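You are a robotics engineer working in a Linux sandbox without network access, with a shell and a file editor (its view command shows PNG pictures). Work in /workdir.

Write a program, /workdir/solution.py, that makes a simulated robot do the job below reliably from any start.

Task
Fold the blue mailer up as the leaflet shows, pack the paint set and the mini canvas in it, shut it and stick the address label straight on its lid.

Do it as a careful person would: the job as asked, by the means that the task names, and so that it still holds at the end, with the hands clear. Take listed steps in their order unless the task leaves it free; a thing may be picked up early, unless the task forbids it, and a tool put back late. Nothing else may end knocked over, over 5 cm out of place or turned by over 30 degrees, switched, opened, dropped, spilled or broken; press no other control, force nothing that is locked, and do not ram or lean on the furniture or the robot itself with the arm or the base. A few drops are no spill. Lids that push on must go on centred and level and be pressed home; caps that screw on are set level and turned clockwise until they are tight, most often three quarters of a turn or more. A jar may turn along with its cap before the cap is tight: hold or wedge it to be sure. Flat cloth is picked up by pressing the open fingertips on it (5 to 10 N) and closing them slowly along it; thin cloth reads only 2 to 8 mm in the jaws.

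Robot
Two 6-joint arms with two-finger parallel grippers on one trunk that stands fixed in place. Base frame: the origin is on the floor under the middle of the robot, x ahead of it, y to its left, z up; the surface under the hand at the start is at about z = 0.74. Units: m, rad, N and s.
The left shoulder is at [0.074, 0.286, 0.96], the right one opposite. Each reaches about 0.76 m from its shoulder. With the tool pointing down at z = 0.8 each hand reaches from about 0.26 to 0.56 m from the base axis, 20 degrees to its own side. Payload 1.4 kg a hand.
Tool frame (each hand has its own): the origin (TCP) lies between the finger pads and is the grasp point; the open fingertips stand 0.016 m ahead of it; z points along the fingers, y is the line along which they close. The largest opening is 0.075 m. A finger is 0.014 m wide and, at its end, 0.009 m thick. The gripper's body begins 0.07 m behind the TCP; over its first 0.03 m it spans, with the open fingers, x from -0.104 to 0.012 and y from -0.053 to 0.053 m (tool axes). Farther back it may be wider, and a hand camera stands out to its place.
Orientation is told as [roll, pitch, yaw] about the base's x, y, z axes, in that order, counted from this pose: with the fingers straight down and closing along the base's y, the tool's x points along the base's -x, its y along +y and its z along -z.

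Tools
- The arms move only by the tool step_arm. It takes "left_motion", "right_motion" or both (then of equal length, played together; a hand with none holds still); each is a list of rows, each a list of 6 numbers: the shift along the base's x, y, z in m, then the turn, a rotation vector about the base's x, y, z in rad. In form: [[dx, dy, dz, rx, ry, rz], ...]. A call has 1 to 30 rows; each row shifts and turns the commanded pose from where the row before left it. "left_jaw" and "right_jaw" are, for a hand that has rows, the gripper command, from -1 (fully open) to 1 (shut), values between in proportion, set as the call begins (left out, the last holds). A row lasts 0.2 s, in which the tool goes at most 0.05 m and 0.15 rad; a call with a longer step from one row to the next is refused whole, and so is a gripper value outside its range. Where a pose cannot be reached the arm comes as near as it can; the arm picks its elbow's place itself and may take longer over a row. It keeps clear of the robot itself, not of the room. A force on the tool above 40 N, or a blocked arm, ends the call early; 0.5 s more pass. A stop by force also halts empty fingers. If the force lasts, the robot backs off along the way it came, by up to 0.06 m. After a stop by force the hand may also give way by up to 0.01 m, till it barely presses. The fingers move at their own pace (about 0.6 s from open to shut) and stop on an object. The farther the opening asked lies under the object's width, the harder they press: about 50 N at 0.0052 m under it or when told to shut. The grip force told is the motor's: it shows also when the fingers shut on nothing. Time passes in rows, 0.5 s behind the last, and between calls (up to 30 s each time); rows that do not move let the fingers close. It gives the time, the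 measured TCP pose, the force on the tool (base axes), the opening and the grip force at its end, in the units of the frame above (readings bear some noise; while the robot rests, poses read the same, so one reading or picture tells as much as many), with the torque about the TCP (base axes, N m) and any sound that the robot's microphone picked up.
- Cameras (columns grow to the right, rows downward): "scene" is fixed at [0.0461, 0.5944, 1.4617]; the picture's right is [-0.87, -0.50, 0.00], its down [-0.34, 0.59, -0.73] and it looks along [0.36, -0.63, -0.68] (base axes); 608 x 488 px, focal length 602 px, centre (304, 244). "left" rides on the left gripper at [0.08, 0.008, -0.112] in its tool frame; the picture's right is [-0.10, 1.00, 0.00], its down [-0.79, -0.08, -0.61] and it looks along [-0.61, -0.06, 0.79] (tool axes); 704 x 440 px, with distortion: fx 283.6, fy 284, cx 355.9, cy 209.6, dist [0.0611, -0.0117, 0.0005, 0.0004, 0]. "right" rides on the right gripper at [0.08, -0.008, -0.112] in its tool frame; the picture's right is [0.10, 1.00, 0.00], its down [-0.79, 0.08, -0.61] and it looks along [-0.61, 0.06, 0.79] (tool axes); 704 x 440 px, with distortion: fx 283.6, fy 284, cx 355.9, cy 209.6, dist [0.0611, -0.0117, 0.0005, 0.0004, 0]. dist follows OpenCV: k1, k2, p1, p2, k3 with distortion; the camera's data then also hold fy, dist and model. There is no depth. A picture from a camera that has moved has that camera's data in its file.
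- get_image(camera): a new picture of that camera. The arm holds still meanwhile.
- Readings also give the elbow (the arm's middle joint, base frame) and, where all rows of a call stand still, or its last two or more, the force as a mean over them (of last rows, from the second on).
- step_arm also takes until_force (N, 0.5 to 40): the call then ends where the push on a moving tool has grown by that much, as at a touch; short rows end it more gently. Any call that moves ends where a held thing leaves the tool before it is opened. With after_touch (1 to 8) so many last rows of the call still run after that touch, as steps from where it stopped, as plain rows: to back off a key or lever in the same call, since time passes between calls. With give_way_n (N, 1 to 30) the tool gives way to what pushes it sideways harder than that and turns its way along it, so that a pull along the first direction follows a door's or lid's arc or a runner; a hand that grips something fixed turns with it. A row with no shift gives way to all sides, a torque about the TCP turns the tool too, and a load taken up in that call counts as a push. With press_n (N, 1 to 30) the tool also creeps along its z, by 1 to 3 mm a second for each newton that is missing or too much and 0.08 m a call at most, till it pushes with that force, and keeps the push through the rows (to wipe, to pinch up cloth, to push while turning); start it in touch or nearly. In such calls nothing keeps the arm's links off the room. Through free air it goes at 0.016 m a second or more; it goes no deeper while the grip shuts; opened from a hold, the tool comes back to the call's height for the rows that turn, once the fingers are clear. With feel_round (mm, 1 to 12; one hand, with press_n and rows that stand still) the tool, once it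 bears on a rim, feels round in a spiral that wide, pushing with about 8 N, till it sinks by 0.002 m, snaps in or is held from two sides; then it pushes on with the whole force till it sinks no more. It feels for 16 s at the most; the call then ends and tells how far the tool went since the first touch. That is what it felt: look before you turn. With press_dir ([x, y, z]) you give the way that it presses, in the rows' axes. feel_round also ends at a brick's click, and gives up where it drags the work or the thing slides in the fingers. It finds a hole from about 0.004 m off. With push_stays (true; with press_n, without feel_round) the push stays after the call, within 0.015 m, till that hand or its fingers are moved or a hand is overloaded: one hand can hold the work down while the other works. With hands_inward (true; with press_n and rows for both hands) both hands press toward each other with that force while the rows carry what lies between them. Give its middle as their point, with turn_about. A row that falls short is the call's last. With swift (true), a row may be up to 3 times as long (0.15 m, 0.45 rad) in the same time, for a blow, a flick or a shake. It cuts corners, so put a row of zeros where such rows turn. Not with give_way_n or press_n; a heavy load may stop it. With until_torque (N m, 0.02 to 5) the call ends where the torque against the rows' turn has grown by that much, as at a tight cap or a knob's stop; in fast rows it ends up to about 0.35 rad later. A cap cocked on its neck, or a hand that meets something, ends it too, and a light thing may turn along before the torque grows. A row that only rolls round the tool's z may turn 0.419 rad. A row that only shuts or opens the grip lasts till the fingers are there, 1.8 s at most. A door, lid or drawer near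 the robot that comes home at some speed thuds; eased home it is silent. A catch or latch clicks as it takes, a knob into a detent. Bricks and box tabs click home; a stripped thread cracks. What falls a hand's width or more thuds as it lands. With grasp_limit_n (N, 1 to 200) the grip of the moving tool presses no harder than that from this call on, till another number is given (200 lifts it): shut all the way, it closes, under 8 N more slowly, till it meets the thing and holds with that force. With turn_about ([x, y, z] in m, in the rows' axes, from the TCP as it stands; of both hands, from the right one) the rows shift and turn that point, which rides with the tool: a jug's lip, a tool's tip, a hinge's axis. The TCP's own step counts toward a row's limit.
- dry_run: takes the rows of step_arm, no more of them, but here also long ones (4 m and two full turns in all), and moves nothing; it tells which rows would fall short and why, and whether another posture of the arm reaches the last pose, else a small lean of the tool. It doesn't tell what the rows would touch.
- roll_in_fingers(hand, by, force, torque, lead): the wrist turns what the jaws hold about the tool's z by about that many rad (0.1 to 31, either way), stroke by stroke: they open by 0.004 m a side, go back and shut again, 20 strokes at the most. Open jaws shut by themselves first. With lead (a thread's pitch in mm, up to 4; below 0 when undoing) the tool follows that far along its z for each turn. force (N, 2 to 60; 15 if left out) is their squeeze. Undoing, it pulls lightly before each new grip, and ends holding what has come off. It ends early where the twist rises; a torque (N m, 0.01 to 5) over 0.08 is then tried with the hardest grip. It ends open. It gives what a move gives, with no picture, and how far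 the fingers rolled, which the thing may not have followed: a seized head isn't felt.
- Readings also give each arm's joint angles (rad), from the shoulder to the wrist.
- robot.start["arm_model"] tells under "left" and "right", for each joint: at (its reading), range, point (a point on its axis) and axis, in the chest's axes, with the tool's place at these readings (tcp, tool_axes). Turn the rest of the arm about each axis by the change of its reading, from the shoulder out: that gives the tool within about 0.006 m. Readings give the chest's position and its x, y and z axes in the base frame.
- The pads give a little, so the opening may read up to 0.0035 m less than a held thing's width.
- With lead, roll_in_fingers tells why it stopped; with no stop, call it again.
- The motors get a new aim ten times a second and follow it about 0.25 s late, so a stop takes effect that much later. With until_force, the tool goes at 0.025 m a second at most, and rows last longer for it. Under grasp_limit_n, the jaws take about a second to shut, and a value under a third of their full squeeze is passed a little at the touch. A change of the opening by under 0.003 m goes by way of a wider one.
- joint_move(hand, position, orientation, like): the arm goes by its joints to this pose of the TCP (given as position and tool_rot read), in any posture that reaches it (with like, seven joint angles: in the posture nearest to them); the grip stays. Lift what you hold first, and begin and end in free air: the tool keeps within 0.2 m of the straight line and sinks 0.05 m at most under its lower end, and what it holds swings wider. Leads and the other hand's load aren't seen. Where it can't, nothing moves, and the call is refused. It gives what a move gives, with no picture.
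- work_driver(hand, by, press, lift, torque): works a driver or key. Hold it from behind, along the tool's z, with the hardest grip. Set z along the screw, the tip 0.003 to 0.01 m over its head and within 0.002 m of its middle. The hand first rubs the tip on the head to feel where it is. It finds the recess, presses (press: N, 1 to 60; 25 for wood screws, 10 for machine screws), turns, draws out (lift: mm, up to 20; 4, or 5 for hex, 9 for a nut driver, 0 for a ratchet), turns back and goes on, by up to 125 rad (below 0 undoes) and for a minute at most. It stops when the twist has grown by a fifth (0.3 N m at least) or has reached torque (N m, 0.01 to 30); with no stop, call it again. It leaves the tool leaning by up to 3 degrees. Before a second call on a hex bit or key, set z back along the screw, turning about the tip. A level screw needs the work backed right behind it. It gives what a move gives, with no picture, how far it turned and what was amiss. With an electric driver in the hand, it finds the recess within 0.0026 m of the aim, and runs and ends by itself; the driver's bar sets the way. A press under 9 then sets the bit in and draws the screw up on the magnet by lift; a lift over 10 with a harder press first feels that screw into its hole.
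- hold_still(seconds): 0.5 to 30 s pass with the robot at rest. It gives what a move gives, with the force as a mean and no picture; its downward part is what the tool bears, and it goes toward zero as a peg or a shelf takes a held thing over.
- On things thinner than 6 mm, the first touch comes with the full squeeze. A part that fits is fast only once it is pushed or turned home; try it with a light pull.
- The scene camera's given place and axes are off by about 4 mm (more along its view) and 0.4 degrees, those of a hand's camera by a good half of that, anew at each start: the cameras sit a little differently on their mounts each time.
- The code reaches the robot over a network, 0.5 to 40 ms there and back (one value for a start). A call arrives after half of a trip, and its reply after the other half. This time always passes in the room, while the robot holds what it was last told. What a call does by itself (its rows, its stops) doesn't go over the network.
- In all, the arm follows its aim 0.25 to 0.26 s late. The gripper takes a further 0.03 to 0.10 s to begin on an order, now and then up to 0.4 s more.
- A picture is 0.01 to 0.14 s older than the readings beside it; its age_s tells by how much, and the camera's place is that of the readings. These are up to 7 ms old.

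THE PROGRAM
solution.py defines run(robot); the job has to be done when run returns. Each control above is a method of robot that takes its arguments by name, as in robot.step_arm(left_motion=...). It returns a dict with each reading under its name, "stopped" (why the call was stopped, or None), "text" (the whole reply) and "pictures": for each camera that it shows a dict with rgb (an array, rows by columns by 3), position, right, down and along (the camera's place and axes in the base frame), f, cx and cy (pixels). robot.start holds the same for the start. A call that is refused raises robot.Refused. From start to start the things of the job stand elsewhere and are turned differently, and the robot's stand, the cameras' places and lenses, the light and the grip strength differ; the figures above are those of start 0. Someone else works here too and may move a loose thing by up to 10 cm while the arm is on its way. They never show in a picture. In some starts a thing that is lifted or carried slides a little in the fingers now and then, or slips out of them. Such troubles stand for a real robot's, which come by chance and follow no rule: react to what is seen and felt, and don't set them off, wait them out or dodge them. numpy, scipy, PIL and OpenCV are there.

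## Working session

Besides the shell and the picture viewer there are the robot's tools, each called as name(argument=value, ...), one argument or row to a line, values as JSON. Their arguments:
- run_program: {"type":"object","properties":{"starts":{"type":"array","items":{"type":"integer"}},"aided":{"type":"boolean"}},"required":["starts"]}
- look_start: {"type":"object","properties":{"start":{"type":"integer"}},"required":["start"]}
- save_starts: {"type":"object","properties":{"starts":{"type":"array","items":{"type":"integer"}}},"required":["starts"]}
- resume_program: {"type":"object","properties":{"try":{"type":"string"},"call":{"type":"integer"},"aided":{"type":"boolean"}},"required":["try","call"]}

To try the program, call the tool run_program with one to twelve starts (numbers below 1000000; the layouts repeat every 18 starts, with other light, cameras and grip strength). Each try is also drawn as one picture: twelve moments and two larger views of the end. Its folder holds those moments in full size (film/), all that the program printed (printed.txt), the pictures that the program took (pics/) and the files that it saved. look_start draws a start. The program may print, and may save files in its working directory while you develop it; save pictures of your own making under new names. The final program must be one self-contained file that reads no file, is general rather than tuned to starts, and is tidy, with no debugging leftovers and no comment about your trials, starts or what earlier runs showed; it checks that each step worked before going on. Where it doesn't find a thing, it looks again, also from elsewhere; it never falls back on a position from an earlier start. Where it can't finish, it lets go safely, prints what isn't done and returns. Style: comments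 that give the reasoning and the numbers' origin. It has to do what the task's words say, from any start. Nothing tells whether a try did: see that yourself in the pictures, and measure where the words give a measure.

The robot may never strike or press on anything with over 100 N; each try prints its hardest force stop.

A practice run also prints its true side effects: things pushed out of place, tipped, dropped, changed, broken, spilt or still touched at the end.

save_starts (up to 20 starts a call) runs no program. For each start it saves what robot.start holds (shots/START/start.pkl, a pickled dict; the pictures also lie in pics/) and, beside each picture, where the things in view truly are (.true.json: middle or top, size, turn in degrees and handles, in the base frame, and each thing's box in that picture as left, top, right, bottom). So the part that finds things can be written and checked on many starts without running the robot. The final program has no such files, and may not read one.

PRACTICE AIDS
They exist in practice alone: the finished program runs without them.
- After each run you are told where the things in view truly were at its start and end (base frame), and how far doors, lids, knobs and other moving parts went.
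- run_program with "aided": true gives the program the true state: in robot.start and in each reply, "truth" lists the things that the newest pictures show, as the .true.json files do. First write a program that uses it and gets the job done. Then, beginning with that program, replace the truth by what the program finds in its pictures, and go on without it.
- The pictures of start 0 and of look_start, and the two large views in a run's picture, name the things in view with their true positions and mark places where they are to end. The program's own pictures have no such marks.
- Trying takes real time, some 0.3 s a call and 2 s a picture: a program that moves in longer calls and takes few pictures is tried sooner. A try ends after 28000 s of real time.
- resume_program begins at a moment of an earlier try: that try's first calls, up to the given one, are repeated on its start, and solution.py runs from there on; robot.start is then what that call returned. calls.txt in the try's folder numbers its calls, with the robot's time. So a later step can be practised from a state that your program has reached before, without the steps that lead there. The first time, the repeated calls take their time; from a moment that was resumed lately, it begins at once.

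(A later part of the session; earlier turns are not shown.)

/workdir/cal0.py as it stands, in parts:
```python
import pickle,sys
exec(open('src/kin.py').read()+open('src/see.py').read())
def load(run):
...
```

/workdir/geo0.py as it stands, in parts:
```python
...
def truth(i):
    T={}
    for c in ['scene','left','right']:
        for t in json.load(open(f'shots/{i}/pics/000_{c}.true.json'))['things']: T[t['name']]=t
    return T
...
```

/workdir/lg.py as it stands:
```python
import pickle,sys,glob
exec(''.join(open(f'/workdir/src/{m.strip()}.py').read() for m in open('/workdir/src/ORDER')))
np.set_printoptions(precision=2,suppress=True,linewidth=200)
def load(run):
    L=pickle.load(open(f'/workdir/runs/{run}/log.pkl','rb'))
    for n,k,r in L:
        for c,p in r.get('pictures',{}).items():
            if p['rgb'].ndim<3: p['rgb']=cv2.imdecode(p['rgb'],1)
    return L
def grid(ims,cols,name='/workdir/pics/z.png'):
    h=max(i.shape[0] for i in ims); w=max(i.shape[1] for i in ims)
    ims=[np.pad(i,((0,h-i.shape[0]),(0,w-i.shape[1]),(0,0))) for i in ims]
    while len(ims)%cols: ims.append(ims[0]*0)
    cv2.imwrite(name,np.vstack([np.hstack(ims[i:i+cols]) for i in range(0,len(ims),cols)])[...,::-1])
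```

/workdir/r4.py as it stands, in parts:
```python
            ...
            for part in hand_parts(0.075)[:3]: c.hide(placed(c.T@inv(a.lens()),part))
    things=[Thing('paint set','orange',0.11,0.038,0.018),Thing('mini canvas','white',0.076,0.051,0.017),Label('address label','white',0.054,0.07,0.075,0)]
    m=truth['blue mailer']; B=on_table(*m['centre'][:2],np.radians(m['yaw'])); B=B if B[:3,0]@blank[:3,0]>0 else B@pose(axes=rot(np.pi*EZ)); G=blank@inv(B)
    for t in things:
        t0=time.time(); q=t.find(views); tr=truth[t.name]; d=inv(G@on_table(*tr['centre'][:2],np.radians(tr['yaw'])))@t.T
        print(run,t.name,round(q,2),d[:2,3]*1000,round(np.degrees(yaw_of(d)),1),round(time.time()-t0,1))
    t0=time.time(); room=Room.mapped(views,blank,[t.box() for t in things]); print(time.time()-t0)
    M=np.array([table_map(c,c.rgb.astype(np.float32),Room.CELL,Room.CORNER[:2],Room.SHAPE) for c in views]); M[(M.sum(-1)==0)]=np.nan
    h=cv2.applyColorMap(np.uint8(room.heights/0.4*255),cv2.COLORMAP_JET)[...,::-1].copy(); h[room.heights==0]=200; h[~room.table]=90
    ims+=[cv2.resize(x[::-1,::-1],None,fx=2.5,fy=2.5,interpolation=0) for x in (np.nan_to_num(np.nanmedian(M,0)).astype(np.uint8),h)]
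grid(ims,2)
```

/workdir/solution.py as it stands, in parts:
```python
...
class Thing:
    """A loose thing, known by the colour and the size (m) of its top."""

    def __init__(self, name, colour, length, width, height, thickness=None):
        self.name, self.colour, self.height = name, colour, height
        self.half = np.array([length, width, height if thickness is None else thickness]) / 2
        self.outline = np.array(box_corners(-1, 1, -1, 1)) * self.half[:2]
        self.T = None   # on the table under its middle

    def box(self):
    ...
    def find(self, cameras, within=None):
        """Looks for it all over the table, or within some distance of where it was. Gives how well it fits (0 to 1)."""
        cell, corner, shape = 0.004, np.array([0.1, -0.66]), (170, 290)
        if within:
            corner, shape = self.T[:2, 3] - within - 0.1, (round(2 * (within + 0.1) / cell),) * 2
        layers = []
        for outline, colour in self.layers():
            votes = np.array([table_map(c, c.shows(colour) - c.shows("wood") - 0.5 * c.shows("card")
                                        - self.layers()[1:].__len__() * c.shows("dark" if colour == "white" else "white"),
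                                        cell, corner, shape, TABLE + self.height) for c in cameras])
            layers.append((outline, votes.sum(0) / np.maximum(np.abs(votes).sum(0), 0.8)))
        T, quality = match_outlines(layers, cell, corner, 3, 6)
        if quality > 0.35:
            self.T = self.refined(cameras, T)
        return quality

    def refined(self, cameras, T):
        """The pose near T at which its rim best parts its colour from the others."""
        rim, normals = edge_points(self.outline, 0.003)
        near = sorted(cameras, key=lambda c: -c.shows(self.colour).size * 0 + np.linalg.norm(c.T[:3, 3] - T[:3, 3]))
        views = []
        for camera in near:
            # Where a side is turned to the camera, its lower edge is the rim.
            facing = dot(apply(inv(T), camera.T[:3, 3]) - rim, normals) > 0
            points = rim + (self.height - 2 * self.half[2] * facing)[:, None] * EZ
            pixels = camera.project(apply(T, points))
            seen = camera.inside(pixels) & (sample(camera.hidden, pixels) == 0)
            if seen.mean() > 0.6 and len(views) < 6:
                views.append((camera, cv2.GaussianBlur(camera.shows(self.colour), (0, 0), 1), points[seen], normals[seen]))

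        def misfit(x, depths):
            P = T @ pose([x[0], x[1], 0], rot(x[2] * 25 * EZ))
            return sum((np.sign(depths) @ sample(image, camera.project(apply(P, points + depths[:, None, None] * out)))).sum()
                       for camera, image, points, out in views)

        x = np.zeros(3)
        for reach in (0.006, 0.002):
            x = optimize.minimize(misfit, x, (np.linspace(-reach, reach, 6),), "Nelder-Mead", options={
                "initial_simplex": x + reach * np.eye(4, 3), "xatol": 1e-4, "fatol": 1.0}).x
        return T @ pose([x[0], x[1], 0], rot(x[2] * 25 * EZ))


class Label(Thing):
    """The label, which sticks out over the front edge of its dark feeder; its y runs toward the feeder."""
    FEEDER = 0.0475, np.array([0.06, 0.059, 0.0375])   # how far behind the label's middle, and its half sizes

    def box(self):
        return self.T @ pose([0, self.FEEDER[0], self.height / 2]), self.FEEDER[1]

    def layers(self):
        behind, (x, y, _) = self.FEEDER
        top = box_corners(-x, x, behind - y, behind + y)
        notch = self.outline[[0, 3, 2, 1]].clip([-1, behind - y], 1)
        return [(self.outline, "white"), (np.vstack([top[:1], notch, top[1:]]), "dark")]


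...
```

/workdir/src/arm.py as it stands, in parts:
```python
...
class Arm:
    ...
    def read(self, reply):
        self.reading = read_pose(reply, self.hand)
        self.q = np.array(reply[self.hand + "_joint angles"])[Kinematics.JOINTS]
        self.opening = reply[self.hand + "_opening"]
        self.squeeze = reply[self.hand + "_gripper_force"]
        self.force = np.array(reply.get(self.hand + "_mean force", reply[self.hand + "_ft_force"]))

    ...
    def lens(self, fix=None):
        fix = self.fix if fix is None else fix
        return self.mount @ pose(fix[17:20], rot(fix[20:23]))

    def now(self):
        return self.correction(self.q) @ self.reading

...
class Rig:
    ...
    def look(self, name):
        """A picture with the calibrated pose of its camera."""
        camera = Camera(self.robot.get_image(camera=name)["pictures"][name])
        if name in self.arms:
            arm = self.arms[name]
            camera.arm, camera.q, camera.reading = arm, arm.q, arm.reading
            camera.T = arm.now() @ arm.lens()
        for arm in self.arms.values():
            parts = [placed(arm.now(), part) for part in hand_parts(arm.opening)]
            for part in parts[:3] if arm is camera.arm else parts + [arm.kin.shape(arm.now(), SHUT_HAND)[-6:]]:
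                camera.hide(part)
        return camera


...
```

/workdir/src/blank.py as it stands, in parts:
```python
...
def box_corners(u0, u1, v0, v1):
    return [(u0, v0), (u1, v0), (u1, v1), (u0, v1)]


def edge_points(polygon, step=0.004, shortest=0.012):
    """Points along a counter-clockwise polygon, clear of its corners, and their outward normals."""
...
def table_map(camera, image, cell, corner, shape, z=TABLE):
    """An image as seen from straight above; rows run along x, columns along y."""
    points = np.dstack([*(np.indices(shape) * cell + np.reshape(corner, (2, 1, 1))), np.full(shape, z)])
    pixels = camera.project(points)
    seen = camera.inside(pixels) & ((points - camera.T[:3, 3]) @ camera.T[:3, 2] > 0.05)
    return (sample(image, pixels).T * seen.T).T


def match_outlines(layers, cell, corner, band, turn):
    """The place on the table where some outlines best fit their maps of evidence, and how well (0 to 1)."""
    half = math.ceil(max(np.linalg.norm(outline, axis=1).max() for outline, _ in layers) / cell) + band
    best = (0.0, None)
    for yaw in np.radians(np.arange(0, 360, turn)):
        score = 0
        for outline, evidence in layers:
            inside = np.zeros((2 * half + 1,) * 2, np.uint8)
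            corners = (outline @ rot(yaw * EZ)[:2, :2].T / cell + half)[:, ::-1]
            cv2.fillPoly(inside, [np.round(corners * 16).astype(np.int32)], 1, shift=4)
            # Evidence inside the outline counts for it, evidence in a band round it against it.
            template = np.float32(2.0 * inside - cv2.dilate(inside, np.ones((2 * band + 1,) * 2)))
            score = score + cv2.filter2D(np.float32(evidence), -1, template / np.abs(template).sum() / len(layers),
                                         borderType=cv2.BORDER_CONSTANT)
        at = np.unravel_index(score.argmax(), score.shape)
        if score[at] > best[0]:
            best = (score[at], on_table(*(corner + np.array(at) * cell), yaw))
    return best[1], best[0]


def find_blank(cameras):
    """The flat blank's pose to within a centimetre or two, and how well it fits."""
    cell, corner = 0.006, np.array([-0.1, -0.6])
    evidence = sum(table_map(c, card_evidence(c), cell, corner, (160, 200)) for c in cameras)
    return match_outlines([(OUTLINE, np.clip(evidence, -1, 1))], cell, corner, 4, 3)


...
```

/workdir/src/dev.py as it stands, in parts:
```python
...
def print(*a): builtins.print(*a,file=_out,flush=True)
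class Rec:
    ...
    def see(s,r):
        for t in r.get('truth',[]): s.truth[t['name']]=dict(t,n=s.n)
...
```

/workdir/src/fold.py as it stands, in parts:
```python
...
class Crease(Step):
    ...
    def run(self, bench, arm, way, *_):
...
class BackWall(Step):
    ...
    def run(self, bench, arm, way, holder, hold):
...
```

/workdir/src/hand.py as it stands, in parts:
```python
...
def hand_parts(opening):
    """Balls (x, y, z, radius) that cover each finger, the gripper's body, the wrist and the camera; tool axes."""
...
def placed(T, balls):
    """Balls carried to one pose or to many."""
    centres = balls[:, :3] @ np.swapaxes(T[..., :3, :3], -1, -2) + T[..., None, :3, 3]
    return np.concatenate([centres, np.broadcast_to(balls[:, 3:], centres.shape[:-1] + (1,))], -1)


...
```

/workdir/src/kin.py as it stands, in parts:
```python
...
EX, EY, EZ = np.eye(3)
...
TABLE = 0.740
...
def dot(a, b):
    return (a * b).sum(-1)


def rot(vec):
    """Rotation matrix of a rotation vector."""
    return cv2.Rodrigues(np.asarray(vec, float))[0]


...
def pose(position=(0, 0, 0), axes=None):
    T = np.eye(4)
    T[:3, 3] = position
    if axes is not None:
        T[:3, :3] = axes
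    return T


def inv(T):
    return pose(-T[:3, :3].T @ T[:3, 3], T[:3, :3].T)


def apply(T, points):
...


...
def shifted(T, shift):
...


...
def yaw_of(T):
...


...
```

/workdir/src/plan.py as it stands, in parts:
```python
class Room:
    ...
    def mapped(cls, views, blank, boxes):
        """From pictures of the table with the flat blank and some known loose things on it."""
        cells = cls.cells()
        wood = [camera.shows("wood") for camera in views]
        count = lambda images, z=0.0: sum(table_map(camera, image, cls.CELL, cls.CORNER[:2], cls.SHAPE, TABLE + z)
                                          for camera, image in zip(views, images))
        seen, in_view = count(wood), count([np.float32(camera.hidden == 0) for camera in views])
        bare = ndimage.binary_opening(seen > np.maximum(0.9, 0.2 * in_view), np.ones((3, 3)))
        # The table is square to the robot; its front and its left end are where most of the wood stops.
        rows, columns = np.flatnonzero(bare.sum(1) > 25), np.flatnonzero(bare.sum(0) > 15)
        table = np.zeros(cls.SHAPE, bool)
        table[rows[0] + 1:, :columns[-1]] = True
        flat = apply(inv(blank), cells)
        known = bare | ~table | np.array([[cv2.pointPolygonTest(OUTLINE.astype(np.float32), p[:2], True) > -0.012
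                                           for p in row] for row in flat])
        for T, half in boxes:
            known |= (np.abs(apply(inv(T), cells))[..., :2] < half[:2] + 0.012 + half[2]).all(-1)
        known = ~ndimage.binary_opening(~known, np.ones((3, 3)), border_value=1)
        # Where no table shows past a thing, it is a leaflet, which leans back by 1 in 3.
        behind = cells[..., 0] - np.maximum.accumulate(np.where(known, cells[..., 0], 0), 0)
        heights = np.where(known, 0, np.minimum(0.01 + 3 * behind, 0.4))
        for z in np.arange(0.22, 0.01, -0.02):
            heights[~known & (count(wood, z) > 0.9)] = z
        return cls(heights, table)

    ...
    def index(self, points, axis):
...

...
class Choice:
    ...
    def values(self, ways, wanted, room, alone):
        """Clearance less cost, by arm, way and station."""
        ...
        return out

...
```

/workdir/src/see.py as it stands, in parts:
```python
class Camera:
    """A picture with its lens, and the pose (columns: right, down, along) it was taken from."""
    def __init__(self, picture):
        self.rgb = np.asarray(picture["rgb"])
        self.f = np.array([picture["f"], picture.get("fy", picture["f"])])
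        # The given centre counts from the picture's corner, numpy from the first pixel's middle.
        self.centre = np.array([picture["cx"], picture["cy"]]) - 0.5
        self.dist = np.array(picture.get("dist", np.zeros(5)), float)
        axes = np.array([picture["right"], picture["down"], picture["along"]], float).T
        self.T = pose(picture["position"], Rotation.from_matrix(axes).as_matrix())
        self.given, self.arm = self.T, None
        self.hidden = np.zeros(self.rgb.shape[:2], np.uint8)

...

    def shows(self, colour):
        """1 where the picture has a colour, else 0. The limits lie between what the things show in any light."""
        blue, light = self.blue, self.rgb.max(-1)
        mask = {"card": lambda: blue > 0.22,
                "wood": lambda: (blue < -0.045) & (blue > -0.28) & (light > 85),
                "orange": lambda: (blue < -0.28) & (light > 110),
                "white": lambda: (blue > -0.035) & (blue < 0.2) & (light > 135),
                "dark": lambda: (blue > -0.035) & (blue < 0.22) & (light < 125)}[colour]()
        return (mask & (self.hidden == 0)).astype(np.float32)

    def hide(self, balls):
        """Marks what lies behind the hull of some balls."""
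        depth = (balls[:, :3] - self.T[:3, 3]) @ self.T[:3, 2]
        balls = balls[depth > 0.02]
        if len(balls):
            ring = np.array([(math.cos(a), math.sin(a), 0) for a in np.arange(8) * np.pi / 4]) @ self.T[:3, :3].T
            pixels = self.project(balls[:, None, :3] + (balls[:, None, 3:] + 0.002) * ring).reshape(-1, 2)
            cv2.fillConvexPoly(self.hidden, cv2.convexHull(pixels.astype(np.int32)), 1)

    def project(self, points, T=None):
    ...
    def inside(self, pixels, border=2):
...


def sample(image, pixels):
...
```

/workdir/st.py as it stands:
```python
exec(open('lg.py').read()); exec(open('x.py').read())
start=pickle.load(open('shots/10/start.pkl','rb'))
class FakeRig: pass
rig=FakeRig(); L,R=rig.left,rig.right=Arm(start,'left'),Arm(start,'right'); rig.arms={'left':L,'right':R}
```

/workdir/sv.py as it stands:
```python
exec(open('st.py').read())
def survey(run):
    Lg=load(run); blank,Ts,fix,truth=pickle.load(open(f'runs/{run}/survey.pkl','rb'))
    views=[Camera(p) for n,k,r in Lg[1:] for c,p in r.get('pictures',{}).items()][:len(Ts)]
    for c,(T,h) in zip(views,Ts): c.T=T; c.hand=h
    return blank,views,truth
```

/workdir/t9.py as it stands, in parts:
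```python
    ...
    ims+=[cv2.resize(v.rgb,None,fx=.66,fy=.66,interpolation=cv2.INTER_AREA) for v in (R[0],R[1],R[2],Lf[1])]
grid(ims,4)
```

View /workdir/pics/z.png

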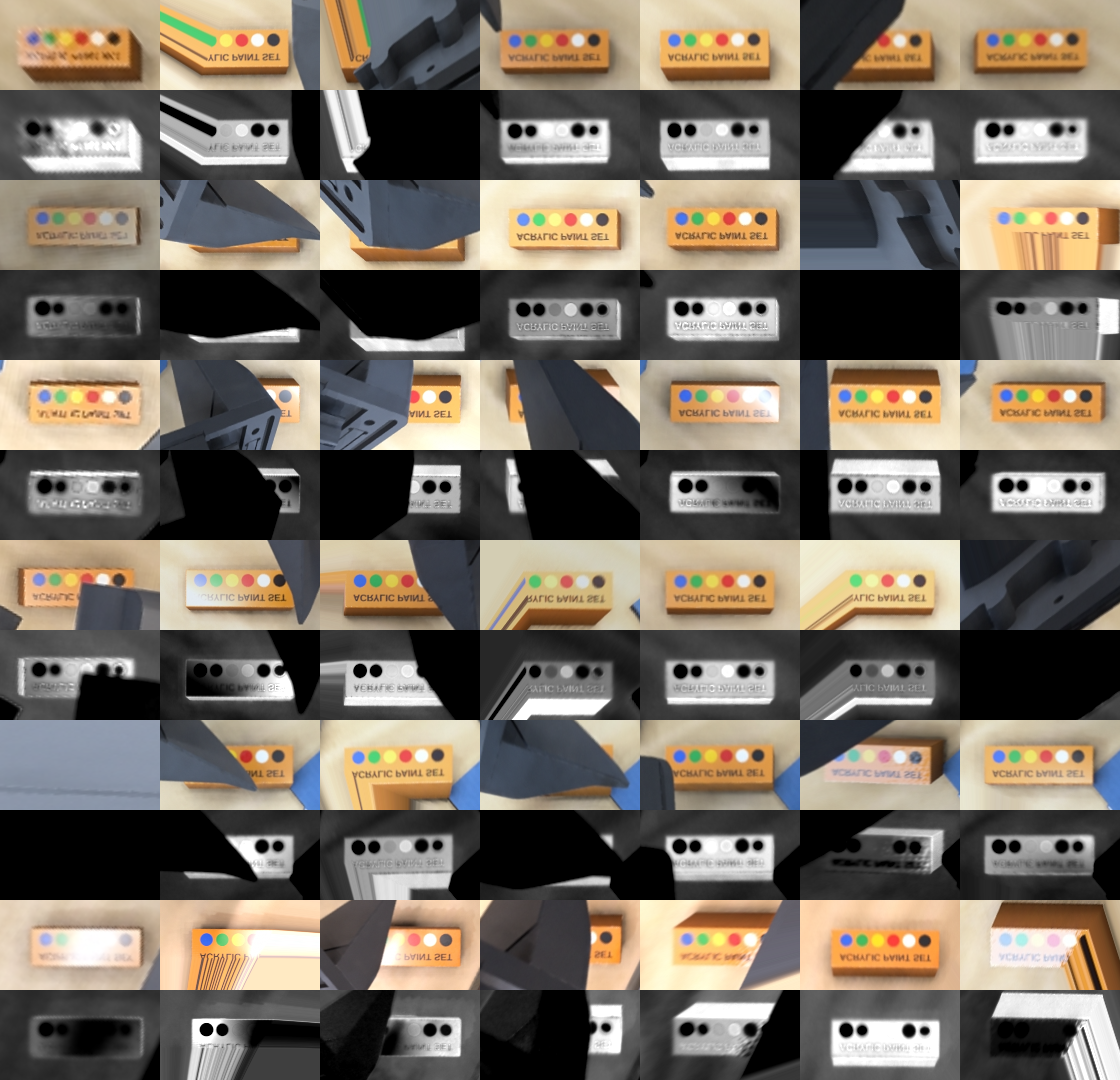

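```bash
cd /workdir; cat > util.py <<'E'
def sub(f,a,b,n=1):
    s=open(f).read(); assert a in s,(f,a); open(f,'w').write(s.replace(a,b) if n==0 else s.replace(a,b,n))
def cut(f,a,b,new=''):
    s=open(f).read(); i=s.index(a); j=s.index(b,i) if b else len(s); open(f,'w').write(s[:i]+new+s[j:])
E
python3 - <<'E'
from util import *
cut('src/see.py','    def shows(','    def hide(','''    def shows(self, colour):
        """1 where the picture has a colour, else 0. The limits lie between what the things show in any light."""
        if not self.colours:
            blue, light = self.blue, self.rgb.max(-1)
            warm, grey = (blue < -0.045) & (light > 85), (blue > -0.035) & (blue < 0.2)
            # Glare pales the paint set, so it is told from the table as that looks in this picture.
            orange = warm & (blue < 1.5 * np.median(np.r_[blue[warm][::7], -0.12]) - 0.04)
            masks = blue > 0.22, warm & ~orange, orange, grey & (light > 135), grey & (light < 125)
            self.colours = {name: np.packbits(mask & (self.hidden == 0))
                            for name, mask in zip(("card", "wood", "orange", "white", "dark"), masks)}
        return np.unpackbits(self.colours[colour], count=self.hidden.size).reshape(self.hidden.shape).astype(np.float32)

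''')
sub('src/see.py','self.hidden = np.zeros(self.rgb.shape[:2], np.uint8)','self.hidden, self.colours = np.zeros(self.rgb.shape[:2], np.uint8), {}')
E
cat > src/things.py <<'E'


class Thing:
    """A loose thing, known by the colour and the size (m) of its top."""

    def __init__(self, name, colour, length, width, height):
        self.name, self.colour, self.height = name, colour, height
        self.half = np.array([length, width, height]) / 2
        self.outline = np.array(box_corners(-1, 1, -1, 1)) * self.half[:2]
        self.T = None   # on the table under its middle

    def box(self):
        return shifted(self.T, self.height / 2 * EZ), self.half

    def layers(self):
        """Outlines on its top, each with what its colours count for it."""
        return [(self.outline, {self.colour: 1, "wood": -1, "card": -0.5})]

    def silhouette(self, camera):
        return 1 - camera.shows("wood") - camera.shows("card") - camera.hidden

    def find(self, cameras, within=None):
        """Looks for it all over the table, or within some distance of where it was. Gives how well it fits (0 to 1)."""
        cell, corner, shape = 0.004, np.array([0.1, -0.66]), (170, 290)
        if within:
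            corner, shape = self.T[:2, 3] - within - 0.1, (round(2 * (within + 0.1) / cell),) * 2
        layers = []
        for outline, colours in self.layers():
            votes = np.array([table_map(c, sum(weight * c.shows(colour) for colour, weight in colours.items()),
                                        cell, corner, shape, TABLE + self.height) for c in cameras])
            layers.append((outline, votes.sum(0) / np.maximum(np.abs(votes).sum(0), 0.8)))
        T, quality = match_outlines(layers, cell, corner, 3, 6)
        if quality > 0.35:
            self.T = self.refined(cameras, T)
        return quality

    def refined(self, cameras, T):
        """The pose near T at which its rim best fits its silhouette in the nearest pictures."""
        rim, normals = edge_points(self.outline, 0.003)
        views = []
        for camera in sorted(cameras, key=lambda c: np.linalg.norm(c.T[:3, 3] - T[:3, 3])):
            # Where a side is turned to the camera, its lower edge is the rim.
            facing = dot(apply(inv(T), camera.T[:3, 3]) - rim, normals) > 0
            points = rim + (self.height - 2 * self.half[2] * facing)[:, None] * EZ
            pixels = camera.project(apply(T, points + np.array([-0.008, 0.008])[:, None, None] * normals))
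            seen = (camera.inside(pixels) & (sample(camera.hidden, pixels) == 0)).all(0)
            if seen.mean() > 0.6 and len(views) < 6:
                views.append((camera, cv2.GaussianBlur(self.silhouette(camera), (0, 0), 1), points[seen], normals[seen]))

        def moved(x):
            return T @ pose([x[0], x[1], 0], rot(x[2] / self.half[0] * EZ))

        def misfit(x, depths):
            return sum((np.sign(depths) @ sample(image, camera.project(apply(moved(x), points + depths[:, None, None] * out)))).sum()
                       for camera, image, points, out in views)

        x = np.zeros(3)
        for reach in (0.006, 0.002):
            x = optimize.minimize(misfit, x, (np.linspace(-reach, reach, 6),), "Nelder-Mead", options={
                "initial_simplex": x + reach * np.eye(4, 3), "xatol": 1e-4, "fatol": 1.0}).x
        return moved(x)


class Label(Thing):
    """The label, which sticks out over the front edge of its dark feeder; its y runs toward the feeder."""
    BEHIND, FEEDER = 0.0475, np.array([0.06, 0.059, 0.0375])   # the feeder's middle from the label's; its half sizes

    def __init__(self):
        super().__init__("label", "white", 0.054, 0.07, 0)
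        self.height = 2 * self.FEEDER[2]

    def box(self):
        return self.T @ pose([0, self.BEHIND, self.height / 2]), self.FEEDER

    def layers(self):
        x, y, _ = self.FEEDER
        top = box_corners(-x, x, self.BEHIND - y, self.BEHIND + y)
        notch = self.outline[[0, 3, 2, 1]].clip([-1, self.BEHIND - y], 1)
        return [(self.outline, {"white": 1, "dark": -1, "wood": -1, "card": -1}),
                (np.vstack([top[:1], notch, top[1:]]), {"dark": 1, "white": -1, "wood": -1, "card": -1})]

    def silhouette(self, camera):
        return camera.shows("white")


def loose_things():
    return Thing("paint set", "orange", 0.11, 0.038, 0.018), Thing("canvas", "white", 0.076, 0.051, 0.017), Label()
E
python3 - <<'E'
from util import *
sub('r4.py',"things=[Thing('paint set','orange',0.11,0.038,0.018),Thing('mini canvas','white',0.076,0.051,0.017),Label('address label','white',0.054,0.07,0.075,0)]","things=loose_things()")
sub('r4.py',"tr=truth[t.name];","tr=[v for k,v in truth.items() if k.endswith(t.name)][0];")
sub('r4.py',"print(time.time()-t0)","")
sub('r4.py',"print(run,t.name,round(q,2),d[:2,3]*1000,round(np.degrees(yaw_of(d)),1),round(time.time()-t0,1))","print(run[4:] if t is things[0] else '|',round(q,2),d[:2,3]*1000,round(np.degrees(yaw_of(d)),1),end=' \\n'[t is things[2]])")
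sub('r4.py',"fx=2.5,fy=2.5","fx=1.6,fy=1.6"); sub('r4.py','grid(ims,2)','grid(ims,4)')
E
python3 r4.py 073_start{2,5,11,12} 074_start{0,1,4,8,10,14,15} 2>&1 | grep -v Warn
```

```text
start2 0.52 [ 1.21 -1.22] -0.4 | 0.77 [2.58 0.9 ] 179.9 | 0.53 [-2.14 -0.47] -0.1
start5 0.47 [2.87 1.99] 0.1 | 0.77 [-3.59  0.02] 0.3 | 0.63 [0.58 1.16] -0.0
start11 0.5 [ 1.87 -0.89] -179.9 | 0.74 [-2.   -0.33] -2.0 | 0.55 [-0.49 -0.14] -0.3
start12 0.45 [-168.86  -90.77] 123.6 | 0.79 [ 0.51 -0.58] -178.7 | 0.64 [-0.32 -1.28] 0.5
start0 0.52 [-0.16  0.42] -0.8 | 0.7 [-1.91  0.53] 0.2 | 0.54 [-0.31  0.01] -0.3
start1 0.52 [-177.51  222.48] -97.5 | 0.82 [-0.4   0.07] -180.0 | 0.63 [-1.45 -2.14] 0.5
start4 0.44 [143.27  72.88] -179.6 | 0.83 [-0.69 -1.62] 0.6 | 0.53 [-0.45 -5.17] 0.6
start8 0.51 [ 0.45 -0.59] -179.8 | 0.79 [0.36 0.25] -179.9 | 0.66 [-1.72 -1.28] 0.2
start10 0.36 [-0.24 17.2 ] 0.7 | 0.67 [1.17 1.  ] 0.5 | 0.58 [0.64 0.19] -0.3
start14 0.4 [ 0.86 -2.18] -179.2 | 0.73 [ 0.72 -1.35] 0.8 | 0.54 [ 0.61 -3.89] 0.6
start15 0.39 [-196.56 -456.52] -99.9 | 0.83 [ 1.04 -0.93] 178.9 | 0.58 [-0.31  2.55] -0.7
```

View /workdir/pics/z.png

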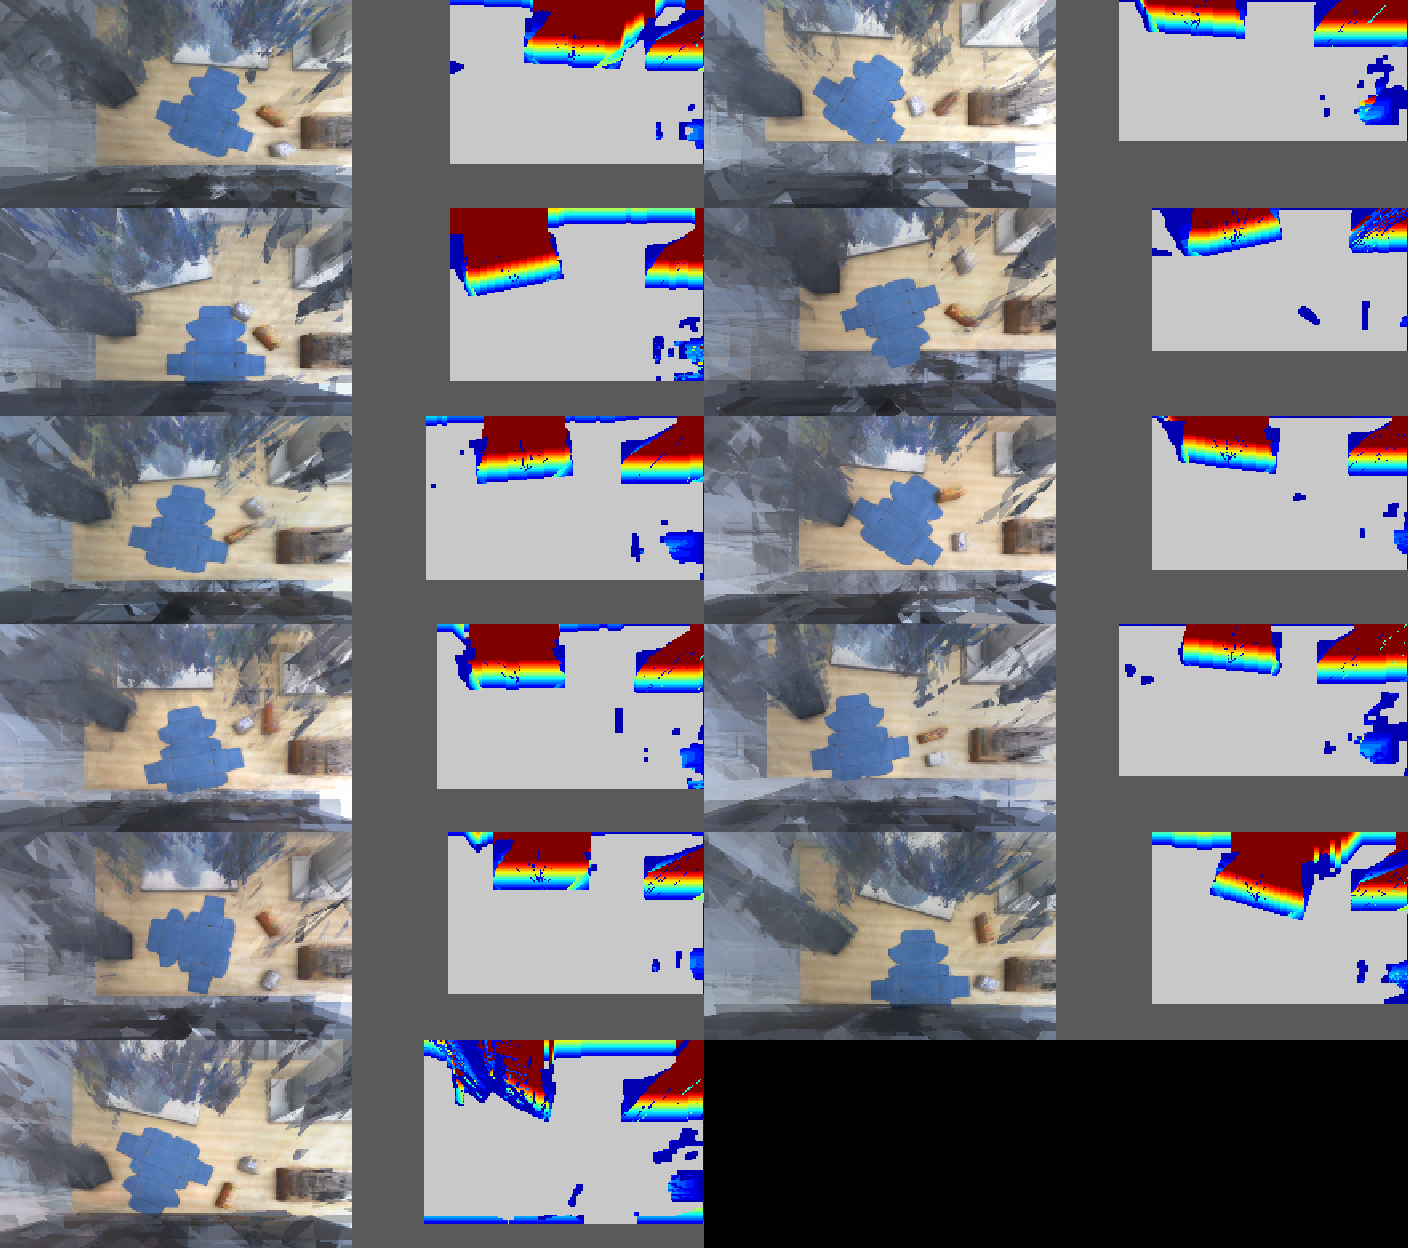

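```bash
cd /workdir; python3 - <<'E'
from util import *
cut('src/see.py','            warm, grey =','        return np.unpackbits','''            # Colour casts and glare differ, so the other colours are told from the table as it looks in this picture.
            table = np.median(np.r_[blue[(blue < -0.06) & (light > 85)][::7], -0.12])
            warm = blue < 0.5 * table
            grey, orange = ~warm & (blue < 0.2), (blue < 1.4 * table - 0.04) & (light > 85)
            masks = {"card": blue > 0.22, "wood": warm & ~orange & (light > 85), "orange": orange, "cold": ~warm,
                     "white": grey & (light > 135), "dark": grey & (light < 125)}
            self.colours = {name: np.packbits(mask & (self.hidden == 0)) for name, mask in masks.items()}
''')
cut('src/plan.py','        wood = [camera.shows','        # The table is square','''        wood, free = [camera.shows("wood") for camera in views], [1 - camera.hidden for camera in views]

        def shows_table(z):
            """Whether about half of the pictures show the table behind each cell at this height."""
            seen, in_view = (sum(table_map(camera, np.float32(image), cls.CELL, cls.CORNER[:2], cls.SHAPE, TABLE + z)
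                                 for camera, image in zip(views, images)) for images in (wood, free))
            return seen > np.maximum(0.9, 0.42 * in_view)

        bare = ndimage.binary_opening(shows_table(0), np.ones((3, 3)))
''')
sub('src/plan.py','(count(wood, z) > 0.9)','shows_table(z)')
sub('src/things.py','''class Label(Thing):''','''class PaintSet(Thing):
    def __init__(self):
        super().__init__("paint set", "orange", 0.11, 0.038, 0.018)

    def layers(self):
        """The two spots of paint at each end tell it from other brown things."""
        return super().layers() + [(np.array(box_corners(*ends, -13, 1)) / 1000, {"cold": 1, "orange": -1, "wood": -1})
                                   for ends in ((-48, -18), (18, 48))]


class Label(Thing):''')
sub('src/things.py','Thing("paint set", "orange", 0.11, 0.038, 0.018), Thing','PaintSet(), Thing')
E
python3 r4.py 073_start{2,5,11,12} 074_start{0,1,4,8,10,14,15} 2>&1 | grep -v Warn
```

```text
start2 0.51 [ 1.75 -1.11] 179.8 | 0.64 [2.59 1.25] -179.3 | 0.53 [-2.06 -0.88] -0.2
start5 0.64 [2.85 1.91] 0.1 | 0.69 [-3.74  0.05] 0.2 | 0.63 [0.65 0.98] 0.0
start11 0.58 [ 2.12 -0.88] 0.1 | 0.69 [-2.12 -0.36] -2.0 | 0.55 [-0.43 -0.23] -0.4
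start12 0.52 [ 0.   -0.42] 0.4 | 0.73 [ 0.3  -0.15] -177.9 | 0.64 [-0.33 -1.31] 0.5
start0 0.53 [-0.21  0.41] -0.7 | 0.57 [-1.72  0.49] 0.0 | 0.54 [-0.27 -0.06] -0.3
start1 0.52 [ 1.85 -1.3 ] 179.7 | 0.67 [-0.3   0.09] 180.0 | 0.63 [-1.43 -2.29] 0.6
start4 0.53 [-0.48 -3.2 ] 1.7 | 0.74 [-0.85 -1.67] 0.4 | 0.53 [-0.47 -5.15] 0.6
start8 0.58 [ 0.32 -0.69] 0.1 | 0.7 [0.41 0.31] -179.8 | 0.66 [-1.72 -1.28] 0.2
start10 0.5 [-197.     -2.85] -36.5 | 0.52 [1.09 1.02] 0.1 | 0.58 [0.67 0.19] -0.3
start14 0.54 [-0.2  -3.05] 0.2 | 0.65 [ 0.43 -1.42] 0.5 | 0.54 [ 0.64 -3.9 ] 0.5
start15 0.48 [-160.    199.71] 25.4 | 0.71 [ 1.06 -1.78] 179.0 | 0.57 [-0.29  2.16] -0.4
```

View /workdir/pics/z.png

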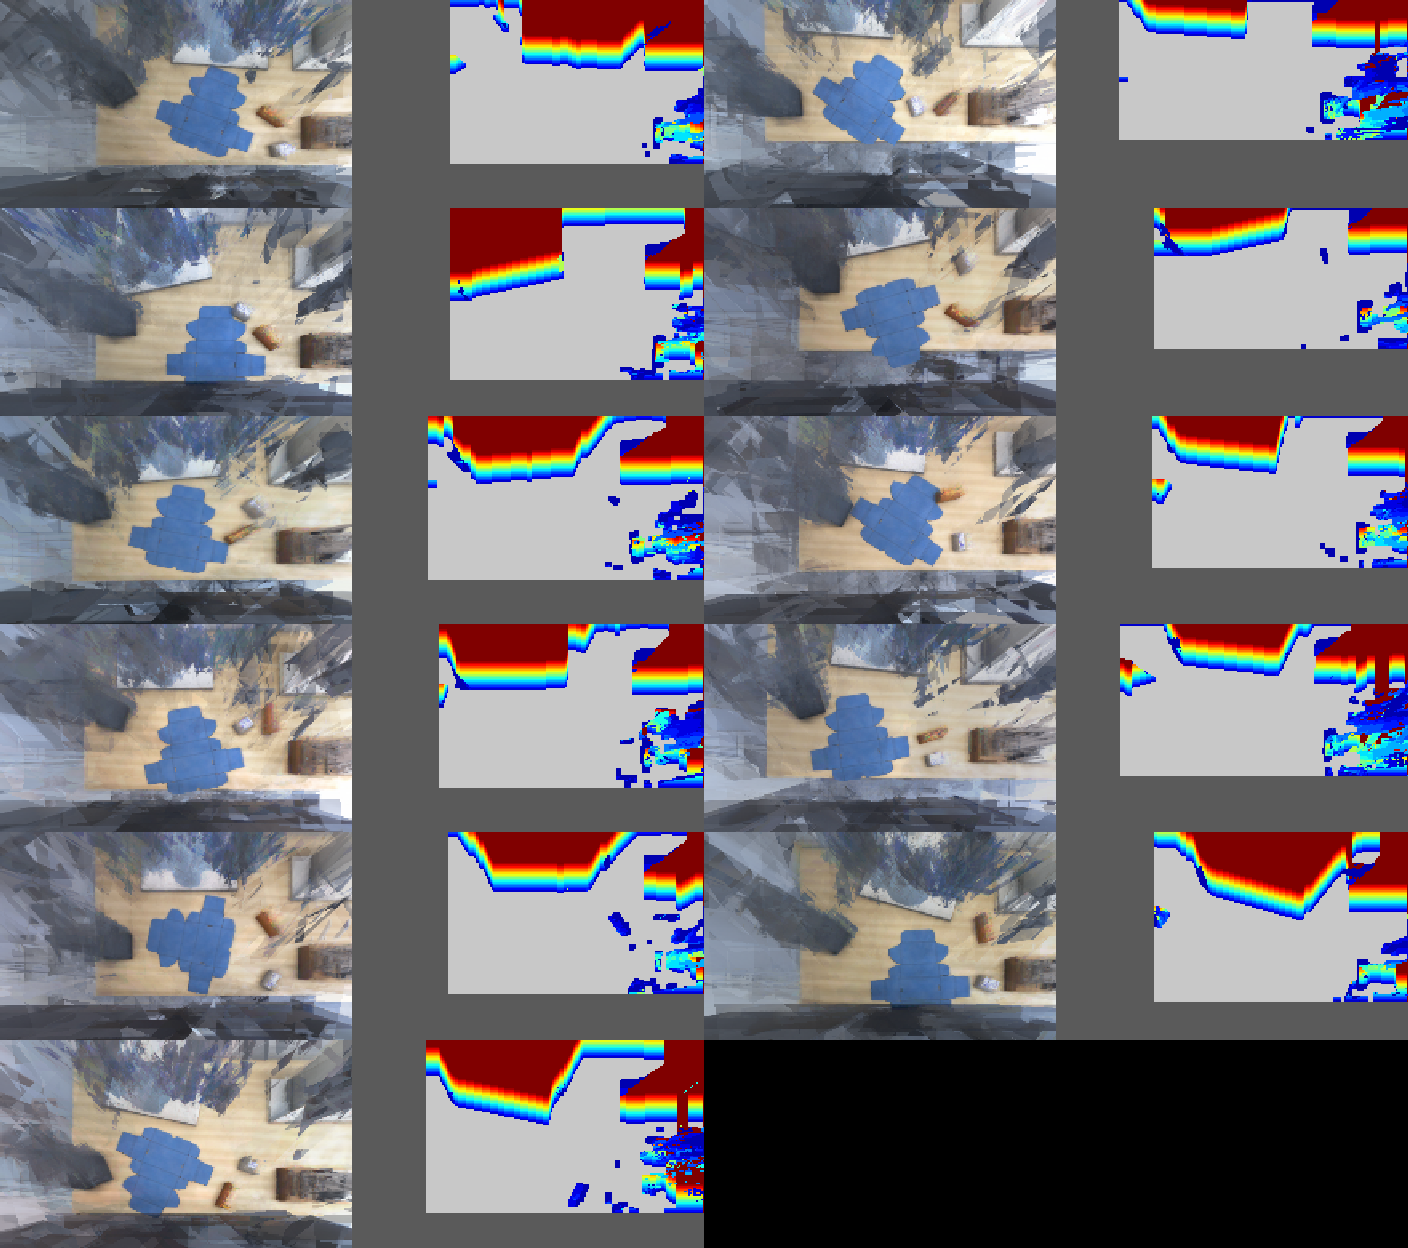

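```bash
cd /workdir; python3 - <<'E'
from util import *
cut('src/blank.py','            template = np.float32(2.0','        at = np.unravel','''            around = cv2.dilate(inside, np.ones((2 * band + 1,) * 2)) - inside
            template = (inside / inside.sum() - around / around.sum()) / 2 / len(layers)
            score = score + cv2.filter2D(np.float32(evidence), -1, template, borderType=cv2.BORDER_CONSTANT)
''')
sub('r4.py',"    t0=time.time(); room=","    print('blank',find_blank(views[:3])[1]) if 0 else 0\n    continue\n    t0=time.time(); room="); sub('r4.py','grid(ims,4)','')
E
python3 r4.py 073_start{2,5,11,12} 074_start{0,1,4,8,10,14,15} 2>&1 | grep -v Warn; cat > r6.py <<'E'
exec(open('lg.py').read())
print([round(float(find_blank([Camera(p) for p in pickle.load(open(f'shots/{k}/start.pkl','rb'))['pictures'].values()])[1]),2) for k in range(18)])
E
python3 r6.py
```

```text
Traceback (most recent call last):
  File "/workdir/r4.py", line 12, in <module>
    t0=time.time(); q=t.find(views); tr=[v for k,v in truth.items() if k.endswith(t.name)][0]; d=inv(G@on_table(*tr['centre'][:2],np.radians(tr['yaw'])))@t.T
                                                                                                 ~~~~~~~~~~~~~~~~~~~~~~~~~~~~~~~~~~~~~~~~~~~~~~~~~~~~~~~~^~~~
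ValueError: matmul: Input operand 1 does not have enough dimensions (has 0, gufunc core with signature (n?,k),(k,m?)->(n?,m?) requires 1)
[0.85, 0.87, 0.84, 0.77, 0.78, 0.83, 0.81, 0.84, 0.8, 0.93, 0.86, 0.63, 0.79, 0.92, 0.7, 0.82, 0.76, 0.75]
```

```bash
cd /workdir; sed -i 's/quality > 0.35/quality > 0.15/' src/things.py; python3 r4.py 073_start{2,5,11,12} 074_start{0,1,4,8,10,14,15} 2>&1 | grep -v Warn
```

```text
start2 0.31 [ 1.23 -1.23] -0.3 | 0.65 [2.59 1.25] -179.3 | 0.53 [-2.06 -0.88] -0.2
start5 0.41 [2.85 1.91] 0.1 | 0.7 [-3.74  0.05] 0.2 | 0.61 [0.65 0.98] 0.0
start11 0.42 [ 2.12 -0.88] 0.1 | 0.71 [-2.12 -0.36] -2.0 | 0.55 [-0.43 -0.23] -0.4
start12 0.3 [ 0.07 -0.45] 0.4 | 0.74 [ 0.3  -0.15] -177.9 | 0.63 [-0.33 -1.31] 0.5
start0 0.36 [-0.21  0.41] -0.7 | 0.6 [-1.72  0.49] 0.0 | 0.53 [-0.27 -0.06] -0.3
start1 0.25 [ 1.96 -1.43] -0.4 | 0.67 [-0.3   0.09] 180.0 | 0.64 [-1.43 -2.29] 0.6
start4 0.31 [-0.48 -3.2 ] 1.7 | 0.75 [-0.85 -1.67] 0.4 | 0.54 [-0.47 -5.15] 0.6
start8 0.4 [ 0.32 -0.69] 0.1 | 0.7 [0.41 0.31] -179.8 | 0.67 [-1.76 -1.23] 0.3
start10 0.24 [-246.7   -45.73] 86.4 | 0.55 [1.09 1.02] 0.1 | 0.57 [0.67 0.19] -0.3
start14 0.3 [218.66 -34.85] -121.2 | 0.66 [ 0.43 -1.42] 0.5 | 0.54 [ 0.64 -3.9 ] 0.5
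start15 0.39 [1.89 1.42] 0.4 | 0.71 [ 1.06 -1.78] 179.0 | 0.58 [-0.29  2.16] -0.4
```

```bash
cd /workdir; cat > r7.py <<'E'
exec(open('sv.py').read())
ims=[]
for run in ('074_start10','074_start14','074_start1','073_start12'):
    blank,views,truth=survey(run)
    for c in views:
        if c.hand:
            a=rig.arms[c.hand]
            for part in hand_parts(0.075)[:3]: c.hide(placed(c.T@inv(a.lens()),part))
    cell,corner,shape=0.002,np.array([0.15,-0.6]),(250,220)
    P=np.dstack([*(np.indices(shape)*cell+corner[:,None,None]),np.full(shape,0.758)])
    W=np.array([table_map(c,np.float32(1-c.hidden),cell,corner,shape,0.758)*((c.T[2,3]-0.758)/np.linalg.norm(P-c.T[:3,3],axis=-1)**3*c.f[0]**2)**1.5 for c in views]); W/=W.sum(0)+1e-9
    M=np.array([table_map(c,np.float32(c.rgb),cell,corner,shape,0.758) for c in views])
    ims.append(np.uint8((M*W[...,None]).sum(0)))
    E=np.array([table_map(c,np.dstack([c.shows('orange'),c.shows('wood'),c.shows('cold')]),cell,corner,shape,0.758) for c in views])
    ims.append(np.uint8(255*(E*W[...,None]).sum(0))); ims.append(np.uint8(255*E.sum(0)/(E.sum((0,3))[...,None]+1e-3)))
grid(ims,6)
E
python3 r7.py
```

```text
(no output)
```

View /workdir/pics/z.png

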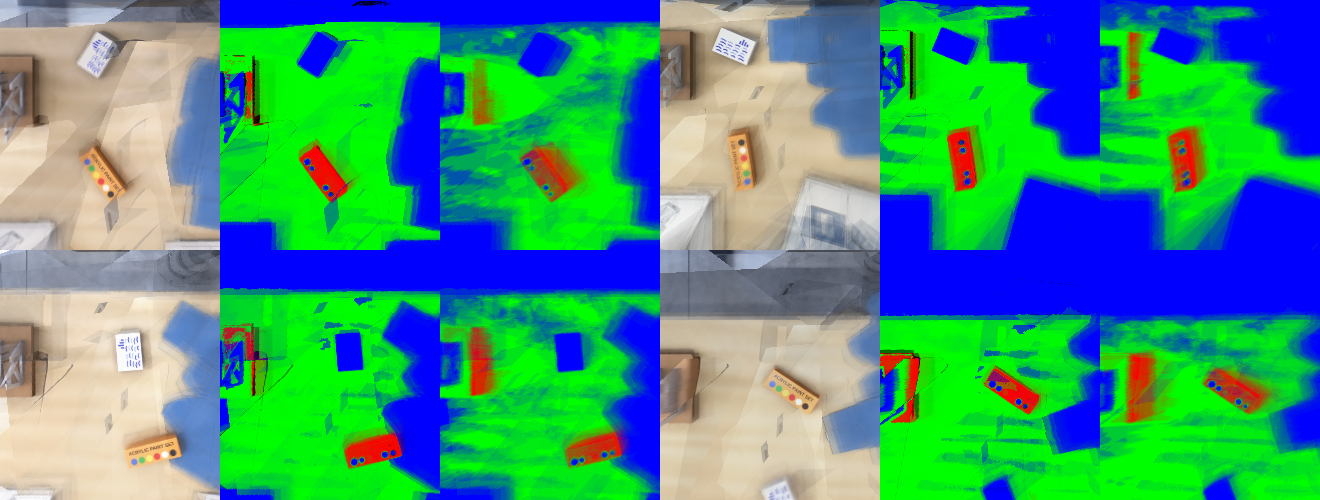

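```bash
cd /workdir; python3 - <<'E'
from util import *
sub('src/blank.py','def match_outlines(','''def mosaic(cameras, images, cell, corner, shape, z):
    """The mean of some images as seen from above; near and steep views count most."""
    points = np.dstack([*(np.indices(shape) * cell + np.reshape(corner, (2, 1, 1))), np.full(shape, z)])
    total, weights = 0, 1e-9
    for camera, image in zip(cameras, images):
        sharpness = (camera.T[2, 3] - z) * camera.f[0] ** 2 / np.linalg.norm(points - camera.T[:3, 3], axis=-1) ** 3
        total = total + np.abs(sharpness) * table_map(camera, image, cell, corner, shape, z)
        weights = weights + np.abs(sharpness) * table_map(camera, np.float32(1 - camera.hidden), cell, corner, shape, z)
    return total / weights


def match_outlines(''')
cut('src/things.py','            votes = np.array','        T, quality =','''            votes = (sum(weight * camera.shows(colour) for colour, weight in colours.items()) for camera in cameras)
            layers.append((outline, mosaic(cameras, votes, cell, corner, shape, TABLE + self.height)))
''')
sub('src/arm.py','''            parts = [placed(arm.now(), part) for part in hand_parts(arm.opening)]
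''','''            parts = [placed(arm.now(), part) for part in hand_parts(arm.opening)]
''')
sub('src/see.py','(balls[:, None, 3:] + 0.002) * ring','(balls[:, None, 3:] + margin) * ring')
sub('src/see.py','''        balls = balls[depth > 0.02]
''','''        balls = balls[depth > 0.02]
        # The balls cut the corners of the fingers' roots, which are nearest to the hand's camera.
        margin = np.interp(depth[depth > 0.02], [0.08, 0.14], [0.008, 0.002])[:, None, None]
''')
E
python3 r4.py 073_start{2,5,11,12} 074_start{0,1,4,8,10,14,15} 2>&1 | grep -v Warn
```

```text
start2 0.39 [ 1.19 -1.28] -0.2 | 0.77 [2.59 1.25] -179.3 | 0.46 [-2.2  -0.89] -0.3
start5 0.45 [2.89 1.96] 0.0 | 0.69 [-3.74  0.05] 0.2 | 0.69 [0.62 0.89] 0.3
start11 0.49 [ 2.16 -0.87] -0.0 | 0.71 [-2.11 -0.48] -2.0 | 0.7 [-0.44 -0.22] -0.3
start12 0.39 [ 0.09 -0.4 ] 0.3 | 0.75 [-0.36 -0.09] -178.5 | 0.67 [-0.27 -1.33] 0.4
start0 0.43 [-0.24  0.4 ] -0.8 | 0.66 [-1.75  0.46] 0.1 | 0.6 [-0.34 -0.07] 0.0
start1 0.29 [  8.04 210.81] -115.3 | 0.77 [-0.17  0.03] -180.0 | 0.71 [-1.45 -2.24] 0.5
start4 0.4 [-1.49 -2.64] 1.2 | 0.81 [-0.85 -1.67] 0.4 | 0.62 [-0.49 -5.11] 0.5
start8 0.43 [ 0.43 -0.55] 0.0 | 0.71 [0.43 0.33] -179.6 | 0.72 [-1.55 -0.81] 0.5
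start10 0.34 [ 0.8  -0.22] -0.1 | 0.7 [0.85 0.38] 0.9 | 0.69 [0.55 0.45] -0.3
start14 0.33 [-0.56 -2.06] 0.7 | 0.75 [ 0.47 -1.32] 0.5 | 0.6 [ 0.69 -4.  ] 0.5
start15 0.41 [1.94 1.38] 0.4 | 0.83 [ 1.74 -1.41] 179.5 | 0.64 [-0.3   2.17] -0.5
```

```bash
cd /workdir; cat > r8.py <<'E'
exec(open('sv.py').read())
for run in sys.argv[1:]:
    blank,views,truth=survey(run)
    for c in views:
        if c.hand:
            a=rig.arms[c.hand]
            for part in hand_parts(0.075)[:3]: c.hide(placed(c.T@inv(a.lens()),part))
    cell, corner, shape = 0.004, np.array([0.1, -0.66]), (170, 290); P=np.dstack(np.indices(shape)*cell+corner[:,None,None])
    M={k:mosaic(views,(c.shows(k) for c in views),cell,corner,shape,0.758) for k in ('orange','wood','cold')}
    t=PaintSet(); far=np.linalg.norm(P-truth['paint set']['centre'][:2],axis=-1)>0.075; out=[]
    for E in (M['orange']-M['wood'],2*M['orange']-1,1-2*M['wood']-M['cold']*0.5,np.clip(3*M['orange'],0,2)-1):
        out+=[round(float(match_outlines([(t.outline,e)],cell,corner,3,12)[1]),2) for e in (E,np.where(far,E,-1))]
    print(run,out)
E
python3 r8.py 073_start{2,5,11,12} 074_start{0,1,4,8,10,14,15}
```

```text
073_start2 [0.63, 0.25, 0.61, 0.25, 0.64, 0.37, 0.61, 0.37]
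073_start5 [0.64, 0.25, 0.59, 0.26, 0.66, 0.36, 0.64, 0.34]
073_start11 [0.63, 0.2, 0.57, 0.16, 0.66, 0.3, 0.64, 0.24]
073_start12 [0.58, 0.3, 0.52, 0.35, 0.6, 0.38, 0.61, 0.49]
074_start0 [0.6, 0.24, 0.58, 0.26, 0.6, 0.34, 0.69, 0.36]
074_start1 [0.45, 0.28, 0.51, 0.27, 0.42, 0.42, 0.56, 0.38]
074_start4 [0.56, 0.27, 0.56, 0.27, 0.56, 0.4, 0.62, 0.39]
074_start8 [0.67, 0.25, 0.63, 0.26, 0.69, 0.37, 0.69, 0.35]
074_start10 [0.59, 0.26, 0.55, 0.24, 0.61, 0.37, 0.6, 0.35]
074_start14 [0.53, 0.22, 0.49, 0.09, 0.55, 0.32, 0.53, 0.14]
074_start15 [0.52, 0.25, 0.41, 0.14, 0.57, 0.37, 0.55, 0.21]
```

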